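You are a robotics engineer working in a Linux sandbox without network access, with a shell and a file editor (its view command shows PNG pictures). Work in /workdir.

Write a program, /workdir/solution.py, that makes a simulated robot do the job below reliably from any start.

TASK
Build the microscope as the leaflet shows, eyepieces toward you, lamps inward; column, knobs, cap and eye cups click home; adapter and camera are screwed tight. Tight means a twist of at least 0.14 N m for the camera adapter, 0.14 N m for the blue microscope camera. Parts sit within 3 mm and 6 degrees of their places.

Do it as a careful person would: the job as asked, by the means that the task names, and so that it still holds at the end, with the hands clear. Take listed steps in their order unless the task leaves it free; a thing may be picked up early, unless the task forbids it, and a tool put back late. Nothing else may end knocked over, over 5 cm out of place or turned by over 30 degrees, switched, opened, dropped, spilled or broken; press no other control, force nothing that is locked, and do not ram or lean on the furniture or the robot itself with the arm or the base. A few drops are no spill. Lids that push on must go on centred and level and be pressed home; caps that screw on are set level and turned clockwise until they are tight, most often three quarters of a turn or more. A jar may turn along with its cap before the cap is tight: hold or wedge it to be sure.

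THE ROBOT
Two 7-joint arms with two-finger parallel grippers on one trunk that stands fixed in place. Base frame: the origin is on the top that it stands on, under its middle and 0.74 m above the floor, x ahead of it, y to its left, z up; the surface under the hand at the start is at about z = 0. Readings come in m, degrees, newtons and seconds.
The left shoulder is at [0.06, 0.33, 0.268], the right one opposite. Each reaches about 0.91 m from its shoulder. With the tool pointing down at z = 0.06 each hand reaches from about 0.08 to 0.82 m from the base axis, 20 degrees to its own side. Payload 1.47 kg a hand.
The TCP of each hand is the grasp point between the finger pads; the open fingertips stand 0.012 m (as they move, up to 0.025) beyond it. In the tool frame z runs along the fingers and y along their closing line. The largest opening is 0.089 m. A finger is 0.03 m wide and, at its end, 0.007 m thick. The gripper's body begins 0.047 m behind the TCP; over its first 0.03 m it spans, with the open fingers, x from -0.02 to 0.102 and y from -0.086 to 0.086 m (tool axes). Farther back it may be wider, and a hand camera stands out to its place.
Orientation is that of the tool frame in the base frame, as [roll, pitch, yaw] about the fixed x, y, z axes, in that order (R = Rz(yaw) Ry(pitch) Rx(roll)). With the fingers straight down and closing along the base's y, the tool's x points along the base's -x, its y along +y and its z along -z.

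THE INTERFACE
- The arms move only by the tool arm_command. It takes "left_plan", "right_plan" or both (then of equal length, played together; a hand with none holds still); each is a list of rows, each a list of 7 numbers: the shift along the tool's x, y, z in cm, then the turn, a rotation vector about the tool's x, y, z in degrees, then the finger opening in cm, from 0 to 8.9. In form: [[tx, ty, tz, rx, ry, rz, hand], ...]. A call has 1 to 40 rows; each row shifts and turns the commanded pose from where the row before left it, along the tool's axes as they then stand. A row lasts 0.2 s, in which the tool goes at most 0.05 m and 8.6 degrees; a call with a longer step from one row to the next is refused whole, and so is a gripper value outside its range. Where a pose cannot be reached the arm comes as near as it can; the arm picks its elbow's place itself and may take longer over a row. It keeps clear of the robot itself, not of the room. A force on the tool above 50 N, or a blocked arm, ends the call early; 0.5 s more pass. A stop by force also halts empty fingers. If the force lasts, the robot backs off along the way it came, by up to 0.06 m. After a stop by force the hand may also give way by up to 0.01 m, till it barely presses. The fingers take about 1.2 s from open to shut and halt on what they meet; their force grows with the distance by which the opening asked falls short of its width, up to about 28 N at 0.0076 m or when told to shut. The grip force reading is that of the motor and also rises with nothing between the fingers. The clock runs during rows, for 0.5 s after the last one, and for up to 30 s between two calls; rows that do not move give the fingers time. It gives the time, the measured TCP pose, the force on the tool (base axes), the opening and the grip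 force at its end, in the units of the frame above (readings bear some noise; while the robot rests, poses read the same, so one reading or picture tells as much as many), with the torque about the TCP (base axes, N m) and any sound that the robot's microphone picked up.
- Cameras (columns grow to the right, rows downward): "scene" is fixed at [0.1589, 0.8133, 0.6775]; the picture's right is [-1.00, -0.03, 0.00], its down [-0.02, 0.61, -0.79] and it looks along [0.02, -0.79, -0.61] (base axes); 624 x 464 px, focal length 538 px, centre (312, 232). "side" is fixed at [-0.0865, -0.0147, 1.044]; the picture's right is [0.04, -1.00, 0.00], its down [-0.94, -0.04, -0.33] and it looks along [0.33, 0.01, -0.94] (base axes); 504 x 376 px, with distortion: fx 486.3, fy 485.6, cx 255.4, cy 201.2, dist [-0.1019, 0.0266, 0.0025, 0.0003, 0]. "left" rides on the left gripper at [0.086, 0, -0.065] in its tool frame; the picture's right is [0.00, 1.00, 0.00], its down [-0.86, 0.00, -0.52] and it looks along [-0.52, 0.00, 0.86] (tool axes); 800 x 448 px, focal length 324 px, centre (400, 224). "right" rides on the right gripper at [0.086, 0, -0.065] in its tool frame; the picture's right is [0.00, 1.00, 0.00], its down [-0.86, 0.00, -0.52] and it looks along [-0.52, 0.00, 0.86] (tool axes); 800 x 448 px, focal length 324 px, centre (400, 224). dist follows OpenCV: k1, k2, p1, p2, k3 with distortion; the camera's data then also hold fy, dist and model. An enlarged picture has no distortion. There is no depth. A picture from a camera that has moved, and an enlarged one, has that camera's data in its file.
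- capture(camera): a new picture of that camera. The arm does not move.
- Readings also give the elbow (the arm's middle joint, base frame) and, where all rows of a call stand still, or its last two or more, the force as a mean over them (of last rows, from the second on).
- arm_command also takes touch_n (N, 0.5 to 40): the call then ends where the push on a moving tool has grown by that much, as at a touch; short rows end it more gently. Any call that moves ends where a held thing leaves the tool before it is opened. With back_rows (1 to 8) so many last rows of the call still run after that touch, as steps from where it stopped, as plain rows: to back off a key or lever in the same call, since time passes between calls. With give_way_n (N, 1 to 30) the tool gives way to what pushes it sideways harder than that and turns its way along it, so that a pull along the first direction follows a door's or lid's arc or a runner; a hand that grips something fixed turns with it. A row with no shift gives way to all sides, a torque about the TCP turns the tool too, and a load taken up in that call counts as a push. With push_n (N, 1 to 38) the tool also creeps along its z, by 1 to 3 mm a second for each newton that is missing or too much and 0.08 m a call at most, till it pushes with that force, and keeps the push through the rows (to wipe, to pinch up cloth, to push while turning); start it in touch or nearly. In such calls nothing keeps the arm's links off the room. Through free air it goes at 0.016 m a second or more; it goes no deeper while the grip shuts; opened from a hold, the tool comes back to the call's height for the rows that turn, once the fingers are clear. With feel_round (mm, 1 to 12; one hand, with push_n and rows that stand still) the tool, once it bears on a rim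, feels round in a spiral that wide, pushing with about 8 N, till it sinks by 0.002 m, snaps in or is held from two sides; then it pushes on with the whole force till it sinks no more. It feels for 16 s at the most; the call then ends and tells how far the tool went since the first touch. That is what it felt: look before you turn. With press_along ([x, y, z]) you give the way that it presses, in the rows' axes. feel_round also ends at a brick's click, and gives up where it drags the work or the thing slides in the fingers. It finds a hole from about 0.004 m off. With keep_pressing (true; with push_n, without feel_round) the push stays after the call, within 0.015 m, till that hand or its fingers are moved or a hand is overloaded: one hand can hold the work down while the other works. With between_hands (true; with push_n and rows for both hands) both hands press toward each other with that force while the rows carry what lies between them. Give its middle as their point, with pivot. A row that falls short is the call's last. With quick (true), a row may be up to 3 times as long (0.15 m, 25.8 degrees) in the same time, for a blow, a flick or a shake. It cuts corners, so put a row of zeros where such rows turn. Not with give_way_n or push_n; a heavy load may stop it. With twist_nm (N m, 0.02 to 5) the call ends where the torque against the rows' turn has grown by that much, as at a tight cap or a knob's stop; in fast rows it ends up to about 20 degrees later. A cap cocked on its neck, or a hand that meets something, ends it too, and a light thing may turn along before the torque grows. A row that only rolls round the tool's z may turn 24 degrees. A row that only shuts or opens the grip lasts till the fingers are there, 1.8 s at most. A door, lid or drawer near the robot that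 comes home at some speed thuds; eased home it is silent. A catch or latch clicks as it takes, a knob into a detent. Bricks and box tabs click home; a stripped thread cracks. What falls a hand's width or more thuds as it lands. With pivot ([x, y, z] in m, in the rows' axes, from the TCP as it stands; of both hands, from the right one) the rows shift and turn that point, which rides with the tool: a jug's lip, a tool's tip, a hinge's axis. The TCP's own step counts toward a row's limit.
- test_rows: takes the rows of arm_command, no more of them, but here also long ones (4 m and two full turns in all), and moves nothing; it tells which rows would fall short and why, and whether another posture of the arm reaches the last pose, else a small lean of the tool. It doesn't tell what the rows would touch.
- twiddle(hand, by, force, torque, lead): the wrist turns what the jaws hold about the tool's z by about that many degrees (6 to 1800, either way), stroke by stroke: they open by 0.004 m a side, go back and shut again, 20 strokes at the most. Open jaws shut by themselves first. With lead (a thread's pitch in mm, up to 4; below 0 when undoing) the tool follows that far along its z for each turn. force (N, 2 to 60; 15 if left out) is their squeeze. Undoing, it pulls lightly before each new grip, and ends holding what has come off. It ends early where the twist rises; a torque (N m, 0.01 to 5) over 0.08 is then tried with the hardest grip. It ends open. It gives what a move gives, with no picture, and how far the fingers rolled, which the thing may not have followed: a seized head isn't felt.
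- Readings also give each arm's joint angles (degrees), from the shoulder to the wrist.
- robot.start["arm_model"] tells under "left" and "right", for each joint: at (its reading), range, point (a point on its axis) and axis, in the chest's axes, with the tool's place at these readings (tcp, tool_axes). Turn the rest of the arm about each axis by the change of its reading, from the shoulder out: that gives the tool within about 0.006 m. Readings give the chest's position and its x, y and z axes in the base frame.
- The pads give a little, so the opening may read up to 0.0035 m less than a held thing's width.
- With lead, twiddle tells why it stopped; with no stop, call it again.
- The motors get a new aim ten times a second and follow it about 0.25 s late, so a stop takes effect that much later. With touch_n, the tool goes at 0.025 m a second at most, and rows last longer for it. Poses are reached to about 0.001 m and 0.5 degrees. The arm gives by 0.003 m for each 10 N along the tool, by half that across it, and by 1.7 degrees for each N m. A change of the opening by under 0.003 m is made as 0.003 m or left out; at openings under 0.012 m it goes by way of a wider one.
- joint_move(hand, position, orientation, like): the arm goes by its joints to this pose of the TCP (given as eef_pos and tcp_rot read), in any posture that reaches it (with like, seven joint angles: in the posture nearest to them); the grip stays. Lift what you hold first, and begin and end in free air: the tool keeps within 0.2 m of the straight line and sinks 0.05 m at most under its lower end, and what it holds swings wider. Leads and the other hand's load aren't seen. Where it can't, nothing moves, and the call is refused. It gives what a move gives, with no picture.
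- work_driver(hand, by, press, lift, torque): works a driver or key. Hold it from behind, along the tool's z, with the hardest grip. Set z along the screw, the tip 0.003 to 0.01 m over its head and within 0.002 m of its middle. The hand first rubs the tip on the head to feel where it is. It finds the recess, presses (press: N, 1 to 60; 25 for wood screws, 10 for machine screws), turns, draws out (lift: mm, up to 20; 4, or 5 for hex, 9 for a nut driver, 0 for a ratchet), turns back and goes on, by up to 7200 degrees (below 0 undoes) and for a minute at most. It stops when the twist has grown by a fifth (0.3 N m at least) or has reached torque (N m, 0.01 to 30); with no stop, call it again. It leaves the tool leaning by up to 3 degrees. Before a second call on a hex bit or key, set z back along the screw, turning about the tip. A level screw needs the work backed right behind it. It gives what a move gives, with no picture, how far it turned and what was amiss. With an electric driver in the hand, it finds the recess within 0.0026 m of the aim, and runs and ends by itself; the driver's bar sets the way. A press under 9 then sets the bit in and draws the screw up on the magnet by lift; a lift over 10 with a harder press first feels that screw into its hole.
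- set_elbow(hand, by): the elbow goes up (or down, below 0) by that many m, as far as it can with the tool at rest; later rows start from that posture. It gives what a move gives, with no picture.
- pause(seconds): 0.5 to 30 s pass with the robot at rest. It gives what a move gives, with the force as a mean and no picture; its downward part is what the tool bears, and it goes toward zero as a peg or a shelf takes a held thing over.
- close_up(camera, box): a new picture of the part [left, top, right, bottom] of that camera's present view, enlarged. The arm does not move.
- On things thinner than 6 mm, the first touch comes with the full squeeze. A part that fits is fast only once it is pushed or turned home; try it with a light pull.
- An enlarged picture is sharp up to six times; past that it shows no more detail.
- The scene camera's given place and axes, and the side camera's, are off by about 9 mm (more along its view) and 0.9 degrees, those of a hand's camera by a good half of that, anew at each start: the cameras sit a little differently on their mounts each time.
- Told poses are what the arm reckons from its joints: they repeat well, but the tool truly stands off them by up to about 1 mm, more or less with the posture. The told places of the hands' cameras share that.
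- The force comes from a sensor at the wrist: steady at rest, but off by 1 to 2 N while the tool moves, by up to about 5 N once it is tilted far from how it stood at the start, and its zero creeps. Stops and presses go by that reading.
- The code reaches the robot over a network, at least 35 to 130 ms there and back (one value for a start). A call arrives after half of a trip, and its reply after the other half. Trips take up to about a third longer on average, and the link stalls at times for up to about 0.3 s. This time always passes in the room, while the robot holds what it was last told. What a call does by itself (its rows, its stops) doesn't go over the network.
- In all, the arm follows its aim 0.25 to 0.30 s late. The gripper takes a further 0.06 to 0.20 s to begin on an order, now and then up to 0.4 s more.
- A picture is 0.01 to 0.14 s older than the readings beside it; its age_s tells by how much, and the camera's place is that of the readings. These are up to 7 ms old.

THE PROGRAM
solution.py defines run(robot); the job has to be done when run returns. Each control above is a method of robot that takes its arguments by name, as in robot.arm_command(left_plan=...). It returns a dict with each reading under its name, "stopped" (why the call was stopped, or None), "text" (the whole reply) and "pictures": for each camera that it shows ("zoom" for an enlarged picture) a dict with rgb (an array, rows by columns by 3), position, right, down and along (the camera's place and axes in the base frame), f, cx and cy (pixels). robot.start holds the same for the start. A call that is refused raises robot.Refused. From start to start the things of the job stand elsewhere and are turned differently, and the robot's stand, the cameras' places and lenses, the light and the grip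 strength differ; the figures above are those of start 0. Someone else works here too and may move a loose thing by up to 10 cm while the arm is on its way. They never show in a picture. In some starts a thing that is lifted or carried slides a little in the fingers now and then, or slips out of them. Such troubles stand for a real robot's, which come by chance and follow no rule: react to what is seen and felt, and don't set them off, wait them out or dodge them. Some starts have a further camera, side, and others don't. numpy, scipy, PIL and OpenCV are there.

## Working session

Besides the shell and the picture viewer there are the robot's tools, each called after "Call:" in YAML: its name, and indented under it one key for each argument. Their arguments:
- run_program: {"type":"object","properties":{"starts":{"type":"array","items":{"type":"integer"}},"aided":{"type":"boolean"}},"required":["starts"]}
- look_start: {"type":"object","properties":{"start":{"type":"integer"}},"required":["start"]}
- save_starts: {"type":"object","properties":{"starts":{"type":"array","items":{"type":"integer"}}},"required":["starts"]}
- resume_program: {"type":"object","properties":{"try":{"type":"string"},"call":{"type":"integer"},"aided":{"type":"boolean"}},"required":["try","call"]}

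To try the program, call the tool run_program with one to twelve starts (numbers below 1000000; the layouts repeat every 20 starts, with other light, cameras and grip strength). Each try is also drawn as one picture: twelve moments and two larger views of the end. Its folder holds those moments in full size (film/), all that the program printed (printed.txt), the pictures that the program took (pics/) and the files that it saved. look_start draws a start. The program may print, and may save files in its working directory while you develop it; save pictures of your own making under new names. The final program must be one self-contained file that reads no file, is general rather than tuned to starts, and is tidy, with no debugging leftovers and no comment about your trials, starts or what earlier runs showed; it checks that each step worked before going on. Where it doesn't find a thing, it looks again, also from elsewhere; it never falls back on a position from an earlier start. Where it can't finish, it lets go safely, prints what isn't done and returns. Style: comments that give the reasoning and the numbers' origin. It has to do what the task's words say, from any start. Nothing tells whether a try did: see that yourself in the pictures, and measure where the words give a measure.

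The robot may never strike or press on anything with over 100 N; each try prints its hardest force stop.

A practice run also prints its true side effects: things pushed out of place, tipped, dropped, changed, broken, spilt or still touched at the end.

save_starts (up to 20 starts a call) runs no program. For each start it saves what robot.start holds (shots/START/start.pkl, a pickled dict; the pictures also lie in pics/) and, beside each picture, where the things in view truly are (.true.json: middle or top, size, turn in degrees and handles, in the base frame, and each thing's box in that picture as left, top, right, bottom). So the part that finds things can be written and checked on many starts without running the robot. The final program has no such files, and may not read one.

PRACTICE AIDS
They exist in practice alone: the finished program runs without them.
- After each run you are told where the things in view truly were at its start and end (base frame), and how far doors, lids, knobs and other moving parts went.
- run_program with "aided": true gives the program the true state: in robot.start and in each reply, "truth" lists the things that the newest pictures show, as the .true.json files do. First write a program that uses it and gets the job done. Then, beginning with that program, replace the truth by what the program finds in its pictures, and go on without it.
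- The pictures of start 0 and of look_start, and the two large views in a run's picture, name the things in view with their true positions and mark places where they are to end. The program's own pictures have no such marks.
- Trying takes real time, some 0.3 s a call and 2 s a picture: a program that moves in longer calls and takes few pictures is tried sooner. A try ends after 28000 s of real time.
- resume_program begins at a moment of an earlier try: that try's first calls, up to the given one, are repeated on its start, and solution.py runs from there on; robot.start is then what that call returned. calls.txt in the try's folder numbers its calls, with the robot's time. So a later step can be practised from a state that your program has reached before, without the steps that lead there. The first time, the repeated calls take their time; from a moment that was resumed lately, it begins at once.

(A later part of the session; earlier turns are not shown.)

```bash
cd /workdir; wc -l src/*.py; cat src/p1*.py src/p2*.py src/p3*.py
```

```text
    85 src/p1_frames.py
   235 src/p2_shapes.py
   170 src/p3_kit.py
   288 src/p4_arm.py
   149 src/p5_vision.py
   152 src/p6_search.py
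   302 src/p7_bench.py
   855 src/p8_job.py
  2236 total
import contextlib
import functools
import itertools
import re

import cv2
import numpy as np
from scipy.spatial.transform import Rotation

# ----------------------------------------------------------------------------------------
# Frames. Lengths are in mm and angles in degrees throughout; a pose is a 4 x 4 matrix.
# ----------------------------------------------------------------------------------------

UP = np.array([0.0, 0.0, 1.0])


def shift(x=0.0, y=0.0, z=0.0):
    pose = np.eye(4)
    pose[:3, 3] = x, y, z
    return pose


def turn(x=0.0, y=0.0, z=0.0):
    """The turn by this rotation vector."""
    pose = np.eye(4)
    pose[:3, :3] = cv2.Rodrigues(np.radians([x, y, z]))[0]
    return pose


def twist(six):
    """A shift followed by a turn, from their six numbers."""
    pose = turn(*six[3:])
    pose[:3, 3] = six[:3]
    return pose


def untwist(pose):
    return np.r_[pose[:3, 3], Rotation.from_matrix(pose[:3, :3]).as_rotvec(degrees=True)]


def inv(pose):
    return np.linalg.inv(pose)


def apply(pose, points):
    return np.asarray(points, float) @ pose[:3, :3].T + pose[:3, 3]


def norm(vectors):
    return np.sqrt(np.einsum("...i,...i", vectors, vectors))


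def heading(pose):
    return np.degrees(np.arctan2(pose[1, 0], pose[0, 0]))


def lean(pose):
    """How far the pose's z stands from the vertical."""
    return np.degrees(np.arccos(np.clip(pose[2, 2], -1, 1)))


def wrap(angle, period=360.0):
    return (angle + period / 2) % period - period / 2


def facing_down(yaw=0.0):
    """The tool with its fingers straight down and its camera on the side that yaw points to."""
    return turn(z=yaw) @ turn(x=180)


def points_round(middle, reach):
    return np.asarray(middle, float) + reach * np.array([*np.eye(3), *-np.eye(3)])


class Failure(Exception):
    """A step didn't work. The message says what was seen or felt."""


class NoRoom(Failure):
    """No grasp has room at both ends of a move."""


class DeadEnd(Failure):
    """A failure that no further try would mend."""


# ----------------------------------------------------------------------------------------
# Shapes. One description of each thing serves to find it in pictures, to tell what it
# hides, and to keep the hand clear of it.
# ----------------------------------------------------------------------------------------

DARK, PALE, BLUE, GOLD, SHINY = range(5)   # a shiny thing has no colour of its own


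def line(start, end, spacing):
    """Points along a line, short of its corners, each with the line's direction."""
    start, way = np.array(start, float), np.subtract(end, start)
    count = int(norm(way) / spacing) + 2
    share = 0.06 + 0.88 * (np.arange(count) + 0.5) / count
    return np.hstack([start + share[:, None] * way, np.tile(way / norm(way), (count, 1))])


def circle(radius, z, spacing):
    angle = np.linspace(0, 2 * np.pi, int(2 * np.pi * radius / spacing) + 6, endpoint=False)
    cos, sin, zero = np.cos(angle), np.sin(angle), np.zeros(len(angle))
    return np.c_[radius * cos, radius * sin, zero + z, -sin, cos, zero]


class Shape:
    """A piece of a thing, placed at `at` in the thing's frame. Without a tone it's only an
    obstacle; with `edges` off it has edges too round or too buried to measure by."""
    solid, chamfer = True, 0.0

    def __init__(self, tone=None, at=np.eye(4), edges=True):
        self.tone, self.at, self.back = tone, at, inv(at)
        self.edges = edges and tone is not None


class Box(Shape):
    def __init__(self, x, y, z, *tone, corner=0.0, soft=0.0, **options):
        """Each size is (from, to), or one number for a width about zero. Its upright edges may be
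        rounded by `corner`, and those round its top and bottom by `soft`."""
        super().__init__(*tone, **options)
        self.low, self.high = np.array([(-s / 2, s / 2) if np.isscalar(s) else s for s in (x, y, z)], float).T
        self.middle, self.soft = (self.low + self.high) / 2, soft
        # Its core is a prism with some facets to a corner. The box lies `soft` outside of that.
        facets = 3 if corner > soft else 0
        half = (self.high - self.low) / 2 - (corner, corner, soft)
        plan = np.array([half[:2] * signs + (corner - soft) * np.array([np.cos(angle), np.sin(angle)])
                         for quarter, signs in enumerate(((1, 1), (-1, 1), (-1, -1), (1, -1)))
                         for angle in np.pi / 2 * (quarter + np.linspace(0, 1, facets + 1))])
        bottom, top = (self.middle + np.c_[plan, np.full(len(plan), z)] for z in (-half[2], half[2]))
        walls = np.cross(top - np.roll(top, 1, axis=0), (0, 0, 1))
        self.normals = np.vstack([walls / norm(walls)[:, None], (0, 0, -1), (0, 0, 1)])
        self.offsets = (self.normals * np.vstack([top, bottom[0], top[0]])).sum(1)
        self.lines = [edge for i in range(len(plan)) for edge in (   # ends, the two faces, and whether it's sharp
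            (bottom[i - 1], bottom[i], i, -2, not soft), (top[i - 1], top[i], i, -1, not soft),
            (bottom[i], top[i], i, (i + 1) % len(plan), not corner))]

    def outline(self, eye, spacing):
        """Its sharp edges, and of the rounded ones those along which the view grazes it."""
        facing = self.normals @ eye > self.offsets
        lines = []
        for start, end, one, other, sharp in self.lines:
            if sharp or facing[one] != facing[other]:
                across = np.cross(end - start, eye - start)
                outward = self.soft * np.sign(across @ (start - self.middle)) * across / (norm(across) + 1e-9)
                lines.append(line(start + outward, end + outward, spacing))
        return np.vstack(lines or [np.zeros((0, 6))])

    def skin(self, spacing):
        ticks = [np.linspace(a, b, int((b - a) / spacing) + 2) for a, b in zip(self.low, self.high)]
        grid = np.stack(np.meshgrid(*ticks), -1).reshape(-1, 3)
        return grid[((grid == self.low) | (grid == self.high)).any(1)]

    def crosses(self, eye, rays, inset):
        rates = rays @ self.normals.T
        shares = (self.offsets + 0.6 * self.soft - inset - self.normals @ eye) / np.where(rates == 0, 1e-9, rates)
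        return np.where(rates < 0, shares, 0).max(1) < np.where(rates < 0, 1, shares).min(1)

    def distance(self, points):
        beyond = np.maximum(self.low - points, points - self.high)
        return norm(np.maximum(beyond, 0)) + np.minimum(beyond.max(1), 0)


class Round(Shape):
    def __init__(self, radius, z, *tone, bore=0.0, **options):
        """A cylinder about z, or a cone where radius is a pair. A bore is a hole in its top."""
        super().__init__(*tone, **options)
        self.radii, self.z = np.broadcast_to(np.array(radius, float), 2), np.array(z, float)
        self.bore, self.middle = bore, np.array([0, 0, np.mean(z)])

    def radius(self, z):
        return self.radii[0] + (self.radii[1] - self.radii[0]) * (z - self.z[0]) / (self.z[1] - self.z[0])

    def outline(self, eye, spacing):
        lines = [circle(r, z, spacing) for r, z in zip(self.radii, self.z)]
        graze = self.radius(eye[2]) / max(norm(eye[:2]), 1e-9)
        if abs(graze) < 1:   # the two lines along which the view grazes the wall
            for angle in np.arctan2(eye[1], eye[0]) + np.array([1, -1]) * np.arccos(graze):
                ends = np.c_[self.radii * np.cos(angle), self.radii * np.sin(angle), self.z]
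                lines.append(line(*ends, spacing))
        return np.vstack(lines)

    def skin(self, spacing):
        rings = [(self.radius(z), z) for z in np.linspace(*self.z, int(np.ptp(self.z) / spacing) + 2)]
        rings += [(r, z) for edge, z in zip(self.radii, self.z)
                  for r in np.arange(self.bore + spacing / 2, edge, spacing)]
        return np.vstack([circle(r, z, spacing)[:, :3] for r, z in rings])

    def crosses(self, eye, rays, inset):
        rays = np.where(np.abs(rays) < 1e-9, 1e-9, rays)
        a, b = (self.z[0] + inset - eye[2]) / rays[:, 2], (self.z[1] - inset - eye[2]) / rays[:, 2]
        enter, leave = np.clip(np.minimum(a, b), 0, 1), np.clip(np.maximum(a, b), 0, 1)
        nearest = np.clip(-(rays[:, :2] @ eye[:2]) / (rays[:, :2] ** 2).sum(1), enter, leave)
        points = eye + np.stack([enter, nearest, leave])[..., None] * rays
        return (enter < leave) & (norm(points[..., :2]) < self.radius(points[..., 2]) - inset).any(0)

    def distance(self, points):
        z = points[:, 2]
        beyond = np.c_[norm(points[:, :2]) - self.radius(np.clip(z, *self.z)),
                       np.maximum(self.z[0] - z, z - self.z[1])]
        return norm(np.maximum(beyond, 0)) + np.minimum(beyond.max(1), 0)


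class Rim(Shape):
    """An edge on a face, such as a hole's mouth: round (a radius) or square (two widths).
    Of a chamfered mouth it's the lower edge that stands out."""
    solid = False

    def __init__(self, size, z, chamfer=0.0, at=np.eye(4)):
        super().__init__(SHINY, at)
        self.size, self.z, self.chamfer = size, z, chamfer

    def outline(self, eye, spacing):
        if np.isscalar(self.size):
            return circle(self.size, self.z, spacing)
        corners = np.c_[np.array([(1, 1), (-1, 1), (-1, -1), (1, -1)]) * self.size / 2, np.full(4, self.z)]
        return np.vstack([line(corners[i - 1], corners[i], spacing) for i in range(4)])


class Stroke(Shape):
    """A single straight edge."""
    solid = False

    def __init__(self, start, end):
        super().__init__(SHINY)
        self.ends = start, end

    def outline(self, eye, spacing):
        return line(*self.ends, spacing)


class Model:
    """Shapes that belong together. All points are given in the model's own frame."""

    def __init__(self, *shapes):
        self.shapes = shapes
        self.solids = [shape for shape in shapes if shape.solid]
        if self.solids:
            skin = self.skin(8)
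            self.middle = (skin.min(0) + skin.max(0)) / 2
            self.radius = norm(skin - self.middle).max()

    def skin(self, spacing):
        """Points all over it, and one inside each of its shapes."""
        return np.vstack([apply(shape.at, [*shape.skin(spacing), shape.middle]) for shape in self.solids])

    def hides(self, eye, points, inset=0.25):
        """Which points it hides. The inset keeps its own edges in view; below zero it widens."""
        hidden = np.zeros(len(points), bool)
        for shape in self.solids:
            hidden |= shape.crosses(apply(shape.back, eye), (points - eye) @ shape.at[:3, :3], inset)
        return hidden

    def outline(self, eye, spacing):
        """The edges seen from eye: points, and their directions."""
        edges = []
        for shape in self.shapes:
            if shape.edges:
                points, ways = np.hsplit(shape.outline(apply(shape.back, eye), spacing), 2)
                edges.append([apply(shape.at, points), apply(shape.at, points - (0, 0, shape.chamfer)),
                              ways @ shape.at[:3, :3].T])
        on_face, points, ways = map(np.vstack, zip(*edges))
        seen = ~self.hides(eye, on_face)
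        return points[seen], ways[seen]

    def distance(self, points):
        return np.min([shape.distance(apply(shape.back, points)) for shape in self.solids], axis=0)


def clearance(points, bodies, least=20.0):
    """The least distance from these points to any of these (model, pose) pairs, up to `least`."""
    points = np.asarray(points)
    squares = np.einsum("ij,ij->i", points, points)
    for model, pose in bodies:
        middle = apply(pose, model.middle)
        near = points[squares - points @ (2 * middle) + middle @ middle < max(0, model.radius + least) ** 2]
        if len(near):
            least = min(least, model.distance((near - pose[:3, 3]) @ pose[:3, :3]).min())
    return least


# ----------------------------------------------------------------------------------------
# The gripper, in the tool frame. Sizes are from the robot's data and from close-ups.
# ----------------------------------------------------------------------------------------

WIDE_OPEN = 88.9
PAD = 15.5   # half a finger's width
# The hand's camera as it is told: right along the tool's y, looking 31 degrees off its z.
MOUNT = shift(86.2, 0, -65) @ turn(y=-31.16) @ turn(z=90)


def tool_behind(picture):
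    """The tool's pose, from where a hand camera's picture is told to have been taken."""
    camera = shift(*(1000 * np.array(picture["position"])))
    camera[:3, :3] = Rotation.from_matrix(np.c_[picture["right"], picture["down"], picture["along"]]).as_matrix()
    return camera @ inv(MOUNT)


def fingertip(opening):
    """How far the tips stand beyond the TCP. Each finger swings on a link 55 mm long, which
    stands 35.5 mm outward and 42 mm forward when the hand is wide open."""
    return 10.4 + np.sqrt(55 ** 2 - (35.465 - (WIDE_OPEN - opening) / 2) ** 2) - 42.04


def fingers(opening):
    tip, pad = fingertip(opening), opening / 2
    return Model(*[Box(2 * PAD, (pad, pad + thick), (tip - back, tip - front), at=turn(z=side))
                   for side in (0, 180) for thick, front, back in ((7, 0, 17), (14, 17, 50))])


def palm(opening):
    """All of the hand that lies behind its fingers."""
    links = [Box(36, (max(opening / 2 - 5, 0), opening / 2 + 41), (-95, fingertip(opening) - 50), at=turn(z=side))
             for side in (0, 180)]
    return Model(*links,
                 Box(40, 110, (-77, -47)), Box(76, 110, (-200, -77)), Box((-56, -20), 44, (-125, -79)),
                 Box((66, 104), 44, (-95, -54)), Box((38, 80), 16, (-130, -80)))   # camera and its rod


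# ----------------------------------------------------------------------------------------
# The kit. Sizes were measured from close-ups; how the parts go together is the leaflet's.
# A part's frame has its origin under its axis, z up and x as the built microscope's,
# whose x runs from the stage to the column.
# ----------------------------------------------------------------------------------------

TRAY = 4.0   # the trays' thickness
X, Y, Z = facing_down(90), facing_down(), turn(x=90)   # tools that close along a part's three axes


class Grasp:
    """A way to take a part: the tool's pose in the part's frame, the width between the pads,
    and how much it is to be avoided."""

    def __init__(self, tool, width, cost):
        self.tool, self.width, self.cost = tool @ shift(z=-fingertip(width)), width, cost


def grasps(yaws, width, tips, pad_x=0, leans=(0,)):
    """The fingertips go down to the height `tips`, and stand pad_x toward the camera's side.
    A leaning finger is raised till its lower corner is where its tip would be."""
    return [Grasp(shift(z=tips + PAD * abs(np.sin(np.radians(tilt)))) @ facing_down(yaw) @ shift(pad_x) @ turn(y=tilt),
                  width, (tilt / 15) ** 2) for yaw in yaws for tilt in leans]


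class Kind:
    def __init__(self, name, shapes, grasps=(), waists=(), repeat=360, spins=None, stand=0.0, holder=(), sunk=0,
                 sockets=(), way=(0, 0, 1), sags=0.0, squeezed=0, rolls=None, gentle=8, drops=0, slack=1.8,
                 clicks_at=(), presses=()):
        self.name, self.model, self.grasps = name, Model(*shapes), grasps
        self.waists = waists                    # where it can be pinched from any slant: (closing, width, middle)
        self.repeat = repeat                    # it is the same again after this turn about z; 0 if round
        self.turns = [turn(z=angle) for angle in range(0, 360, repeat or 30)]
        self.spins = spins or self.turns        # the same, or turns about another axis
        self.stand = TRAY + stand               # its origin's height as it's laid out
        self.holder = Model(*holder) if holder else None
        self.sunk = sunk                        # how deep it stands in its holder
        self.sockets = sockets                  # if it stays up only there, the turns with which it fits
        self.way = np.array(way, float)         # the way out of its seat
        self.sags = sags                        # by how many degrees it hangs forward there
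        self.squeezed = squeezed                # what the fingers are told to shut to
        self.rolls = rolls                      # the frame of a round piece that may roll between the pads
        self.gentle = gentle                    # the push, in N, with which it's slid into its seat
        self.drops = drops                      # it's lowered to so far short of home
        self.slack = slack                      # it may be let go, or clicked, so far short of that
        self.clicks_at = clicks_at              # the pushes that are tried to click it
        self.presses = presses                  # how the fingertips can stand on it for that

    def resting(self, pose, level):
        """It's turned as in this pose, and rests on a level with its middle over the origin."""
        return shift(*-apply(pose, self.model.middle)[:2], level - apply(pose, self.model.skin(5))[:, 2].min()) @ pose

    def rests(self, level, tilts=(0, 30, 55, 85, 120, 180), step=45):
        """The ways in which it may lie on a level after a fall, or lean on something there."""
        return [self.resting(turn(y=tilt) @ turn(z=spin), level)
                for tilt in tilts for spin in range(0, self.repeat if self.repeat and tilt % 180 else 1, step)]

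    def righted(self, pose):
        """Of the poses in which it looks just the same, the most upright one."""
        return min((pose @ spin for spin in self.spins), key=lambda pose: round(lean(pose)))

    @functools.lru_cache
    def pinches(self, up):
        """The ways to take it from above, with the pads' middle or a corner, where `up` is that in its own axes."""
        tools = {}
        for (closing, width, middle), spin, side in itertools.product(self.waists, self.spins, (0, 180)):
            for tilt in range(0, 360, 15):
                tool = spin @ shift(*middle) @ closing @ turn(z=side) @ turn(y=tilt)
                if tool[:3, 2] @ up < -0.37 and abs(tool[:3, 1] @ up) < 0.2:   # it leans by 68 degrees at most
                    tools[tuple(tool.round(2).flat)] = tool, width
        pinches = []
        for tool, width in tools.values():
            pads = fingers(width).skin(4)
            for aside, deep in ((0, 12), (0, 6), (8, 6), (-8, 6), (0, 3), (9, 3), (-9, 3), (13, 3), (-13, 3)):
                grasp = Grasp(tool @ shift(aside, 0, deep), width, 12 / deep - 1 + abs(aside) / 10)
                if self.model.distance(apply(grasp.tool, pads)).min() > -0.5:   # they meet nothing wider
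                    pinches.append(grasp)
        return pinches


ANY_WAY = range(0, 360, 30)
LEANS = (0, 16, -16, 24, -24)

BASE = Kind("base", [
    Box((-90, 140), 170, (-24, 0), PALE, edges=False),
    Round(34, (0, 4), edges=False), Rim(34, 4), Rim(34, 0), Rim(29.3, 0), Rim(29.3, 2.8),
    Box(36.3, 46.3, (0, 26), DARK, at=shift(113)),
    *[Box(24.5, 18.5, (0, 18), DARK, at=shift(-6, y)) for y in (68, -68)],
    *[Round(7, (0, 10), SHINY, at=shift(38, y)) for y in (34, -34)]], stand=20)

PLATE = Kind("stage plate", [Round(29, (0, 9.3), DARK)],
             grasps(ANY_WAY, 58, 5) + grasps(ANY_WAY, 58, 4.5, 11, (12, 22)) + grasps(ANY_WAY, 58, 4.5, -11, (-12, -22)),
             [(Y, 58, (0, 0, 5))], repeat=0, slack=2.8)

CLIP = Kind("stage clip", [
    Round(3, (0, 9), SHINY), Round(6.5, (9, 24.8), SHINY), Box((-30, -5), 7, (9.6, 10.6), SHINY)],
    grasps(ANY_WAY, 13, 12.5, leans=LEANS), [(facing_down(yaw), 13, (0, 0, 20)) for yaw in range(0, 180, 15)],
    stand=2, holder=[Round(8, (-2, 9))], sunk=9, sockets=[turn(z=yaw) for yaw in ANY_WAY])

COLUMN = Kind("column", [Box(20, 30, (0, 176.4), SHINY), Rim((17.3, 27), 178)], grasps((0, 180), 30, 138),
              [(Y, 30, (0, 0, 140)), (X, 20, (0, 0, 140))], repeat=180, holder=[Box(34, 44, (0, 26))], sunk=26,
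              slack=3.5, clicks_at=(20, 27), presses=grasps(ANY_WAY, 0, 178))

SPACER = Kind("height spacer", [Box(34, 44, (0, 42), DARK), Rim((20.3, 30.3), 42, 1.2)],
              grasps((0, 180), 44, 20, 19, (-26, -30)) + grasps((90, 270), 34, 18, 23, (-26.5, -29, -32)),
              [(Y, 44, (0, 0, 24)), (X, 34, (0, 0, 24)), (Z, 42, (0, 0, 21))], repeat=180)

ARM = Kind("focus arm", [
    Box(38, 54, (0, 44), PALE), Rim((20.3, 30.3), 44, 1.2), Box((-42, -15), 54, (0, 44), PALE, edges=False),
    Box((-86, -38), 30.2, (21.5, 42.3), PALE, corner=3.5, soft=3.5),
    Round(32, (22, 42), PALE, bore=24, at=shift(-113)), Rim(24.1, 42, 1.5, shift(-113)),
    *[Rim(3.4, 0, at=shift(-30, y, 22) @ turn(x=90)) for y in (27, -27)]],
    grasps([180], 54, 22, 35), [(Y, 54, (-28, 0, 30)), (Z, 44, (-28, 0, 22))], sags=0.8)

CAP = Kind("column cap", [Box(28.2, 38, (0, 8.5), DARK), Box(28, 38.2, (8, 14), DARK, corner=2.3, soft=2.3)],
           grasps((0, 180), 38, 2.5) + grasps((90, 270), 28, 2.5),
           [(Y, 38, (0, 0, 8)), (X, 28, (0, 0, 8)), (Z, 13, (0, 0, 6.6))],
           repeat=180, slack=4.5, clicks_at=(18, 25, 32), presses=grasps(ANY_WAY, 0, 14))

# A knob's origin is the middle of its inner face, and its pin points along -x.
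ROLLED = [turn(x=angle) for angle in range(0, 360, 15)]
KNOB = Kind("focus knob", [Round(16.7, (0, 17.8), DARK, at=turn(y=90)), Round(2.9, (-10, 0), SHINY, at=turn(y=90))],
            grasps([0], 34, -6, PAD + 1.5), [(Y, 34, (9, 0, 0))], spins=ROLLED, stand=17,
            holder=[Box((-3, 21), 34, (-17, -11))], sunk=10, sockets=ROLLED[::2], way=(1, 0, 0), gentle=5, slack=3)

# A lamp shines along -x.
LAMP_HEAD = shift(1.8, 0, 77.2) @ turn(y=55)
LAMP = Kind("spot lamp", [
    Box(12, 18, (0, 35.2), DARK), Round(3.8, (35.2, 68), DARK),
    Round(10, (-26, -6), DARK, at=LAMP_HEAD), Round((10, 6), (-6, 0), DARK, at=LAMP_HEAD)],
    grasps([0], 20, 52, -6), [(Y, 20, (-11, 0, 68)), (X, 12, (0, 0, 31))],
    holder=[Box(20.5, 26.6, (0, 20))], sunk=20, sockets=[turn(), turn(z=180)], rolls=LAMP_HEAD @ shift(z=-13))

# Its collar is low, so the fingertips reach 6 mm past it, and it slides that far into its ring when it's let go.
OBJECTIVE = Kind("objective lens", [Round(23.6, (0, 40), DARK), Round(29, (40, 52), DARK), Rim(20.2, 52, 1.5)],
                 grasps(ANY_WAY, 58, 34), [(Y, 58, (0, 0, 46)), (Z, 52, (0, 0, 26))], repeat=0, gentle=5, drops=7)

TUBES = {side: shift(-50, y, 91.7) @ turn(y=-35) for side, y in (("left", 31), ("right", -31))}   # their mouths
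PORT = shift(22, 0, 84)
HEAD = Kind("microscope head", [
    Round(20, (0, 22), DARK), Box((-26.2, 40), 56, (22, 74.2), PALE, corner=11.7, soft=3.2),
    Round(12.8, (-10, 0), DARK, at=PORT), Round(9, (0, 5), SHINY, at=PORT),
    *[shape for at in TUBES.values() for shape in (
        Round(15.4, (-22, 0), DARK, at=at), Rim(11.8, 0, 1.5, at), Round(17, (-47.5, -22), PALE, at=at))]],
    grasps([0], 56, 40, 17), [(Y, 56, (18, 0, 48)), (X, 66, (7, 0, 34))],
    stand=2, holder=[Round(30, (-2, 22))], sunk=22, gentle=6)

ADAPTER = Kind("camera adapter", [Round(15, (0, 25.8), SHINY), Round(9, (25.8, 31.1), GOLD)],
               grasps(ANY_WAY, 30, 6), [(Y, 30, (0, 0, 15)), (Z, 31, (0, 0, 15.5))], repeat=0)

CAMERA = Kind("microscope camera", [
    Round(15.7, (0, 8.1), SHINY), Box(41.4, 41.4, (8.1, 41.5), BLUE, corner=4.7, soft=1.8)],
    grasps((0, 90, 180, 270), 42, 16), [(Y, 42, (0, 0, 25)), (Z, 42, (0, 0, 21))], repeat=90)

EYEPIECE = Kind("eyepiece", [
    Round(11.6, (0, 21), SHINY), Round(15, (21, 41.8), DARK), Round(12, (41.8, 48), DARK, bore=9),
    Rim(11, 49), Rim(9, 49)],
    grasps(ANY_WAY, 30, 24, leans=LEANS), [(Y, 30, (0, 0, 35)), (Z, 49, (0, 0, 24))],
    repeat=0, stand=1, holder=[Round(17, (-1, 21))], sunk=22, gentle=5)

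CUP = Kind("eye cup", [
    Round(16, (0, 9), DARK, bore=12.5), Round(18, (9, 18), DARK, bore=16), Rim(16.4, 18), Rim(12.6, 14.5)],
    grasps(ANY_WAY, 36, 3, leans=LEANS), [(Y, 36, (0, 0, 12))], repeat=0,
    squeezed=33, gentle=3, slack=3, clicks_at=(13, 19),
    presses=[press for pad_x, tilt in ((0, 0), (13, 24), (-13, -24)) for press in grasps(ANY_WAY, 27, 18, pad_x, [tilt])])

# In the order of the search: what is large or plain to tell comes first, and masks its place.
KIT = [BASE, ARM, HEAD, OBJECTIVE, PLATE, COLUMN, CAMERA, SPACER, CAP, ADAPTER,
       LAMP, LAMP, EYEPIECE, EYEPIECE, CUP, CUP, KNOB, KNOB, CLIP, CLIP]
```

```bash
cd /workdir; cat src/p4*.py
```

```text
# ----------------------------------------------------------------------------------------
# The arms.
# ----------------------------------------------------------------------------------------

MAST = shift(-10, 0, 100) @ turn(y=-12)   # it rises from a post between the arms


class Kinematics:
    """One arm's chain, from the robot's own arm model. It serves to choose postures: left to
    itself the arm lets its elbow drift outward, and nothing keeps that off the walls."""

    def __init__(self, model, chest):
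        self.zero = np.array(model["at"], float)
        self.range = np.array(model["range"], float)
        self.points = apply(chest, 1000 * np.array(model["point"]))
        axes = np.array(model["axis"], float) @ chest[:3, :3].T
        self.axes = axes / norm(axes)[:, None]
        tool = shift(*(1000 * np.array(model["tcp"])))
        tool[:3, :3] = Rotation.from_matrix(np.array(model["tool_axes"]).T).as_matrix()
        self.tool = chest @ tool
        self.shoulder = self.points[0]
        self.side = np.sign(self.shoulder[1])
        self.neighbour = np.full((1, 3), np.inf)   # the other arm's bones, as it is parked

    def forward(self, joints):
        """The tool's pose, and a point and the direction of each joint's axis."""
        pose, points, axes = np.eye(4), [], []
        for point, axis, angle in zip(self.points, self.axes, joints - self.zero):
            points.append(apply(pose, point))
            axes.append(pose[:3, :3] @ axis)
            step = turn(*(axis * angle))
            step[:3, 3] = point - step[:3, :3] @ point
            pose = pose @ step
        return pose @ self.tool, np.array(points), np.array(axes)

    def solve(self, goal, seed):
        """Joint angles for this pose, with the upper arm's roll kept as in seed; or None."""
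        joints, free = np.array(seed, float), [0, 1, 3, 4, 5, 6]
        for _ in range(40):
            pose, points, axes = self.forward(joints)
            # A radian counts like 200 mm, about the hand's length.
            error = np.r_[goal[:3, 3] - pose[:3, 3], 200 * np.radians(untwist(goal @ inv(pose))[3:])]
            if norm(error) < 0.2:
                joints = np.where(self.range[:, 0] < -170, wrap(joints), joints)
                inside = (joints > self.range[:, 0] + 1) & (joints < self.range[:, 1] - 1)
                return joints if inside.all() else None
            rates = np.vstack([np.cross(axes, pose[:3, 3] - points).T, 200 * axes.T])[:, free]
            step = np.degrees(np.linalg.solve(rates.T @ rates + 25 * np.eye(6), rates.T @ error))
            joints[free] += step * min(1, 25 / np.abs(step).max())
        return None

    def bones(self, joints):
        """Points along the middle of the arm, from its foot to the hand's palm and toward its camera."""
        pose, points, _ = self.forward(joints)
        corners = [self.shoulder * (1, 1, 0), *points[[1, 3, 5, 6]], *apply(pose, [(0, 0, -60), (45, 0, -75)])]
        return np.vstack([np.linspace(a, b, 8) for a, b in zip(corners, corners[1:])])

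    def stroke(self, joints):
        """How far the last joint can still turn the tool clockwise."""
        return self.range[6, 1] - joints[6] * np.sign(self.axes[6] @ self.tool[:3, 2])

    def overreach(self, joints):
        """How far the arm goes beyond the room that it has: toward the mast between the arms, or
        toward the wall close by on the right. The forearm sticks out 100 mm along the elbow's axis."""
        _, points, axes = self.forward(joints)
        to_mast = 125 - norm(apply(inv(MAST), self.bones(joints))[:, :2]).min()
        to_wall = self.shoulder[1] - points[3, 1] + 100 * (abs(axes[3, 1]) - 1)
        return max(to_mast, to_wall if self.side < 0 else to_mast)

    def stances(self, first, last):
        """Yields the postures on the way of a swing, 4 degrees apart, and how far along each is. The TCP goes
        where evenly turned joints take it, but the robot may hold the tool's tilt between those at the ends."""
        ups = np.array([self.forward(end)[0][2, :3] for end in (first, last)])   # in the tool's axes
        for share in np.linspace(0, 1, int(np.abs(last - first).max() / 4) + 3):
            joints = first + share * (last - first)
            yield share, joints
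            pose = self.forward(joints)[0]
            tipped = np.degrees(np.cross((1 - share, share) @ ups, pose[2, :3]))
            levelled = self.solve(pose @ turn(*tipped), joints) if norm(tipped) > 2 else None
            if levelled is not None:
                yield share, levelled

    def strain(self, joints):
        """How ill a posture suits: joints near their ends, links (some 130 mm thick) near the
        other arm or the room, or an upper arm that leans far back, from where swings are refused."""
        room = np.minimum(joints - self.range[:, 0], self.range[:, 1] - joints)
        too_near = [220 - norm(self.bones(joints)[:, None] - self.neighbour).min(),
                    200 - norm(self.forward(joints)[1][3, :2]), 3 * (self.overreach(joints) + 5)]
        return (4 * np.sum(np.clip(1 - room / 25, 0, None) ** 2) + np.sum((np.clip(too_near, 0, None) / 15) ** 2)
                + (joints[2] / 60) ** 2 + (min(0, joints[1] + 55) / 8) ** 2)

    def posture(self, goals):
        """The best posture that reaches all of these poses one after the other:
        (its strain, the joint angles at each), or None."""
        reach = goals[0][:2, 3] - self.shoulder[:2]
        bearing = np.degrees(np.arctan2(reach[1], reach[0])) * self.axes[0, 2]
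        best = None
        for roll in (0, -20, 20, -40, 40):
            joints = np.array([bearing - roll, -10, roll, 130, 0, 55, 0.0])
            pose, _, axes = self.forward(joints)
            joints[6] = wrap(heading(goals[0]) - heading(pose)) * np.sign(axes[6, 2])
            found = []
            for goal in goals:
                joints = self.solve(goal, joints)
                if joints is None or joints[5] < 5 or self.overreach(joints) > 0:   # the wrist stays bent the usual way
                    break
                found.append(joints)
            else:
                if np.abs(np.diff(found + found[-1:], axis=0)).max() < 90:
                    strain = max(self.strain(joints) for joints in found)
                    if best is None or strain < best[0]:
                        best = strain, found
        return best


class Link:
    """The robot, its latest readings, and all that it has heard."""

    def __init__(self, robot):
        self.robot, self.readings, self.sounds = robot, dict(robot.start), []

    def call(self, control, **arguments):
        try:
            reply = getattr(self.robot, control)(**arguments)
        except self.robot.Refused as refusal:
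            raise Failure(f"{control} was refused: {refusal}") from None
        self.readings.update(reply)
        self.sounds += re.findall("snap|pop|thud", str(reply.get("heard")))
        return reply


class Hand:
    def __init__(self, link, name):
        self.link, self.name = link, name
        chest = shift(*(1000 * np.array(link.readings["chest position"])))
        chest[:3, :3] = np.array(link.readings["chest axes"]).T
        self.chain = Kinematics(link.readings["arm_model"][name], chest)
        picture = link.readings["pictures"][name]
        self.focal, self.half = picture["f"], np.array([picture["cx"], picture["cy"]])
        self.opening = WIDE_OPEN     # what the fingers were last told
        self.mount = MOUNT           # its camera in the tool frame, till that is measured
        self.zoom = 1.0              # the true focal length over the told one, likewise
        self.offsets = [np.zeros(3)]   # by how much its readings stood off its camera's
        self.part, self.hold = None, None   # what it holds, and that part's pose in the tool frame
        self.slipped = False         # whether that part may be gone
        self.steadying = False       # whether it has hold of the column
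        self.idle = None             # the force that it read before it took hold there
        self.way_out = []            # the poses that lead back out of a narrow place
        self.white = None            # the table's colour in its camera

    def reading(self, key):
        return np.array(self.link.readings[f"{self.name}_{key}"], float)

    @property
    def pose(self):
        pose = shift(*(1000 * self.reading("eef_pos") - np.median(self.offsets[-9:], axis=0)))
        pose[:3, :3] = Rotation.from_euler("xyz", self.reading("tcp_rot"), degrees=True).as_matrix()
        return pose

    @property
    def width(self):
        return 1000 * float(self.reading("gripper_width"))

    @property
    def joints(self):
        return self.reading("joint angles")

    @property
    def force(self):
        return self.reading("contact_force")

    def rows(self, steps):
        return [[*map(float, np.r_[step[:3] / 10, step[3:]]), self.opening / 10] for step in np.array(steps, float)]

    def outcome(self, reply):
        """Why a move was stopped, if it was."""
        stopped = reply["stopped"]
        if self.part and stopped and "left the tool" in stopped:
            self.slipped = True
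            raise Failure("it slipped in the fingers")
        return stopped

    def send(self, steps, **options):
        """Plays steps (six numbers each, in the tool's axes). Gives why they were stopped, if they were."""
        rows = self.rows(steps)
        for first in range(0, len(rows), 40):
            stopped = self.outcome(self.link.call("arm_command", **{f"{self.name}_plan": rows[first:first + 40]}, **options))
            if stopped:
                return stopped
        return None

    def nudge(self, way, lengths, **options):
        """Goes along a way given in the base frame, by rows of these lengths."""
        along = self.pose[:3, :3].T @ way
        return self.send([np.r_[along * length, 0, 0, 0] for length in [*lengths, 0, 0]], **options)

    def rest(self, rows=3, **options):
        return self.send(np.zeros((rows, 6)), **options)

    def pushing(self, way, force):
        """The options that keep up a push along a way given in the base frame."""
        return {"push_n": float(force), "press_along": (self.pose[:3, :3].T @ way).tolist()}

    def move(self, *goals, stride=30.0, **options):
        """Goes along straight lines through these poses. The steps count from the measured
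        pose, so the arm's steady lag behind its aim drops out."""
        steps, pose = [], self.pose
        for goal in goals:
            way = untwist(inv(pose) @ goal)
            count = int(max(norm(way[:3]) / stride, norm(way[3:5]) / 6, norm(way[3:]) / 8)) + 1
            along = [pose @ twist(way * i / count) for i in range(count + 1)]
            steps += [untwist(inv(a) @ b) for a, b in zip(along, along[1:])]
            pose = goal
        return self.send(steps + [np.zeros(6)] * 2, **options)

    def reach(self, *goals, **options):
        """A move through free air that has to arrive."""
        for path in (goals, goals[-1:]):   # one that begins under load falls short by what the arm gave
            stopped = self.move(*path, **options)
            miss = untwist(inv(goals[-1]) @ self.pose)
            if not stopped and norm(miss[:3]) < 8 and norm(miss[3:]) < 4:
                return
            if stopped and "left the tool" not in stopped:   # that is told, too, of empty fingers that come off rubber
                break
        raise Failure(f"the {self.name} hand fell {norm(miss[:3]):.0f} mm short")

    def creep(self, goal, way, calls=5):
        """Comes along a way to a pose close by. The joints stick a little, so a move ends up to
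        1 mm off; each of these calls takes up most of what the last one has missed."""
        for left in range(calls, 0, -1):
            miss = goal[:3, 3] - self.pose[:3, 3]
            ahead = miss @ way * way
            if self.nudge(ahead / left + 0.7 * (miss - ahead), [0.5, 0.5], touch_n=4):
                return

    def bear(self, load, idle, give):
        """Leans on something that it has hold of with this force, where that gives by so many mm a newton."""
        for _ in range(8):
            missing = load - (idle - self.force)
            if norm(missing) < 0.3 / give + 0.3:   # the joints stick, and then slip by about 0.5 mm
                return
            self.nudge(missing / norm(missing), [min(1.5, 0.8 * give * norm(missing))])

    def withdraw(self):
        """Goes back out into free air; warily while it holds something, which may have stuck."""
        if self.steadying:
            self.bear(np.zeros(3), self.idle, 0.22)
            self.grip(self.width + 20)
            self.steadying = False
        while self.way_out:
            self.reach(self.way_out[0], **({"stride": 4, "touch_n": 15} if self.part else {}))
            del self.way_out[0]

    def swing(self, goal, joints):
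        """Goes to a pose by the joints. Gives False if the robot refuses that."""
        angles = Rotation.from_matrix(goal[:3, :3]).as_euler("xyz", degrees=True)
        try:
            reply = self.link.call("joint_move", hand=self.name, position=(goal[:3, 3] / 1000).tolist(),
                                   orientation=angles.tolist(), like=joints.tolist())
        except Failure:
            return False
        if self.outcome(reply):
            raise Failure(f"the {self.name} arm was stopped on its way ({reply['stopped']})")
        return True

    def grip(self, opening):
        self.opening = float(np.clip(opening, 0, WIDE_OPEN))
        return self.rest(1)

    def look(self, points=None):
        """A picture; where points are given, one enlarged to the part that holds them."""
        if points is None:
            picture = self.link.call("capture", camera=self.name)["pictures"][self.name]
        else:
            seen = apply(inv(self.pose @ self.mount), points)
            pixels = np.clip(seen[:, :2] / np.maximum(seen[:, 2:], 1) * self.focal, -self.half, self.half)
            low, high = pixels.min(0), pixels.max(0)
            half = self.half * np.clip(((high - low) / self.half).max() / 2 + 0.05, 1 / 6, 1)   # sharp up to 6 times
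            middle = self.half + np.clip((low + high) / 2, half - self.half, self.half - half)
            box = [int(round(side)) for side in (*(middle - half), *(middle + half))]
            picture = self.link.call("close_up", camera=self.name, box=box)["pictures"]["zoom"]
        shot = Shot(picture, self)
        if points is None:
            self.white = shot.brightest()
        shot.white = self.white
        self.offsets.append(1000 * self.reading("eef_pos") - shot.tool[:3, 3])
        return shot
```

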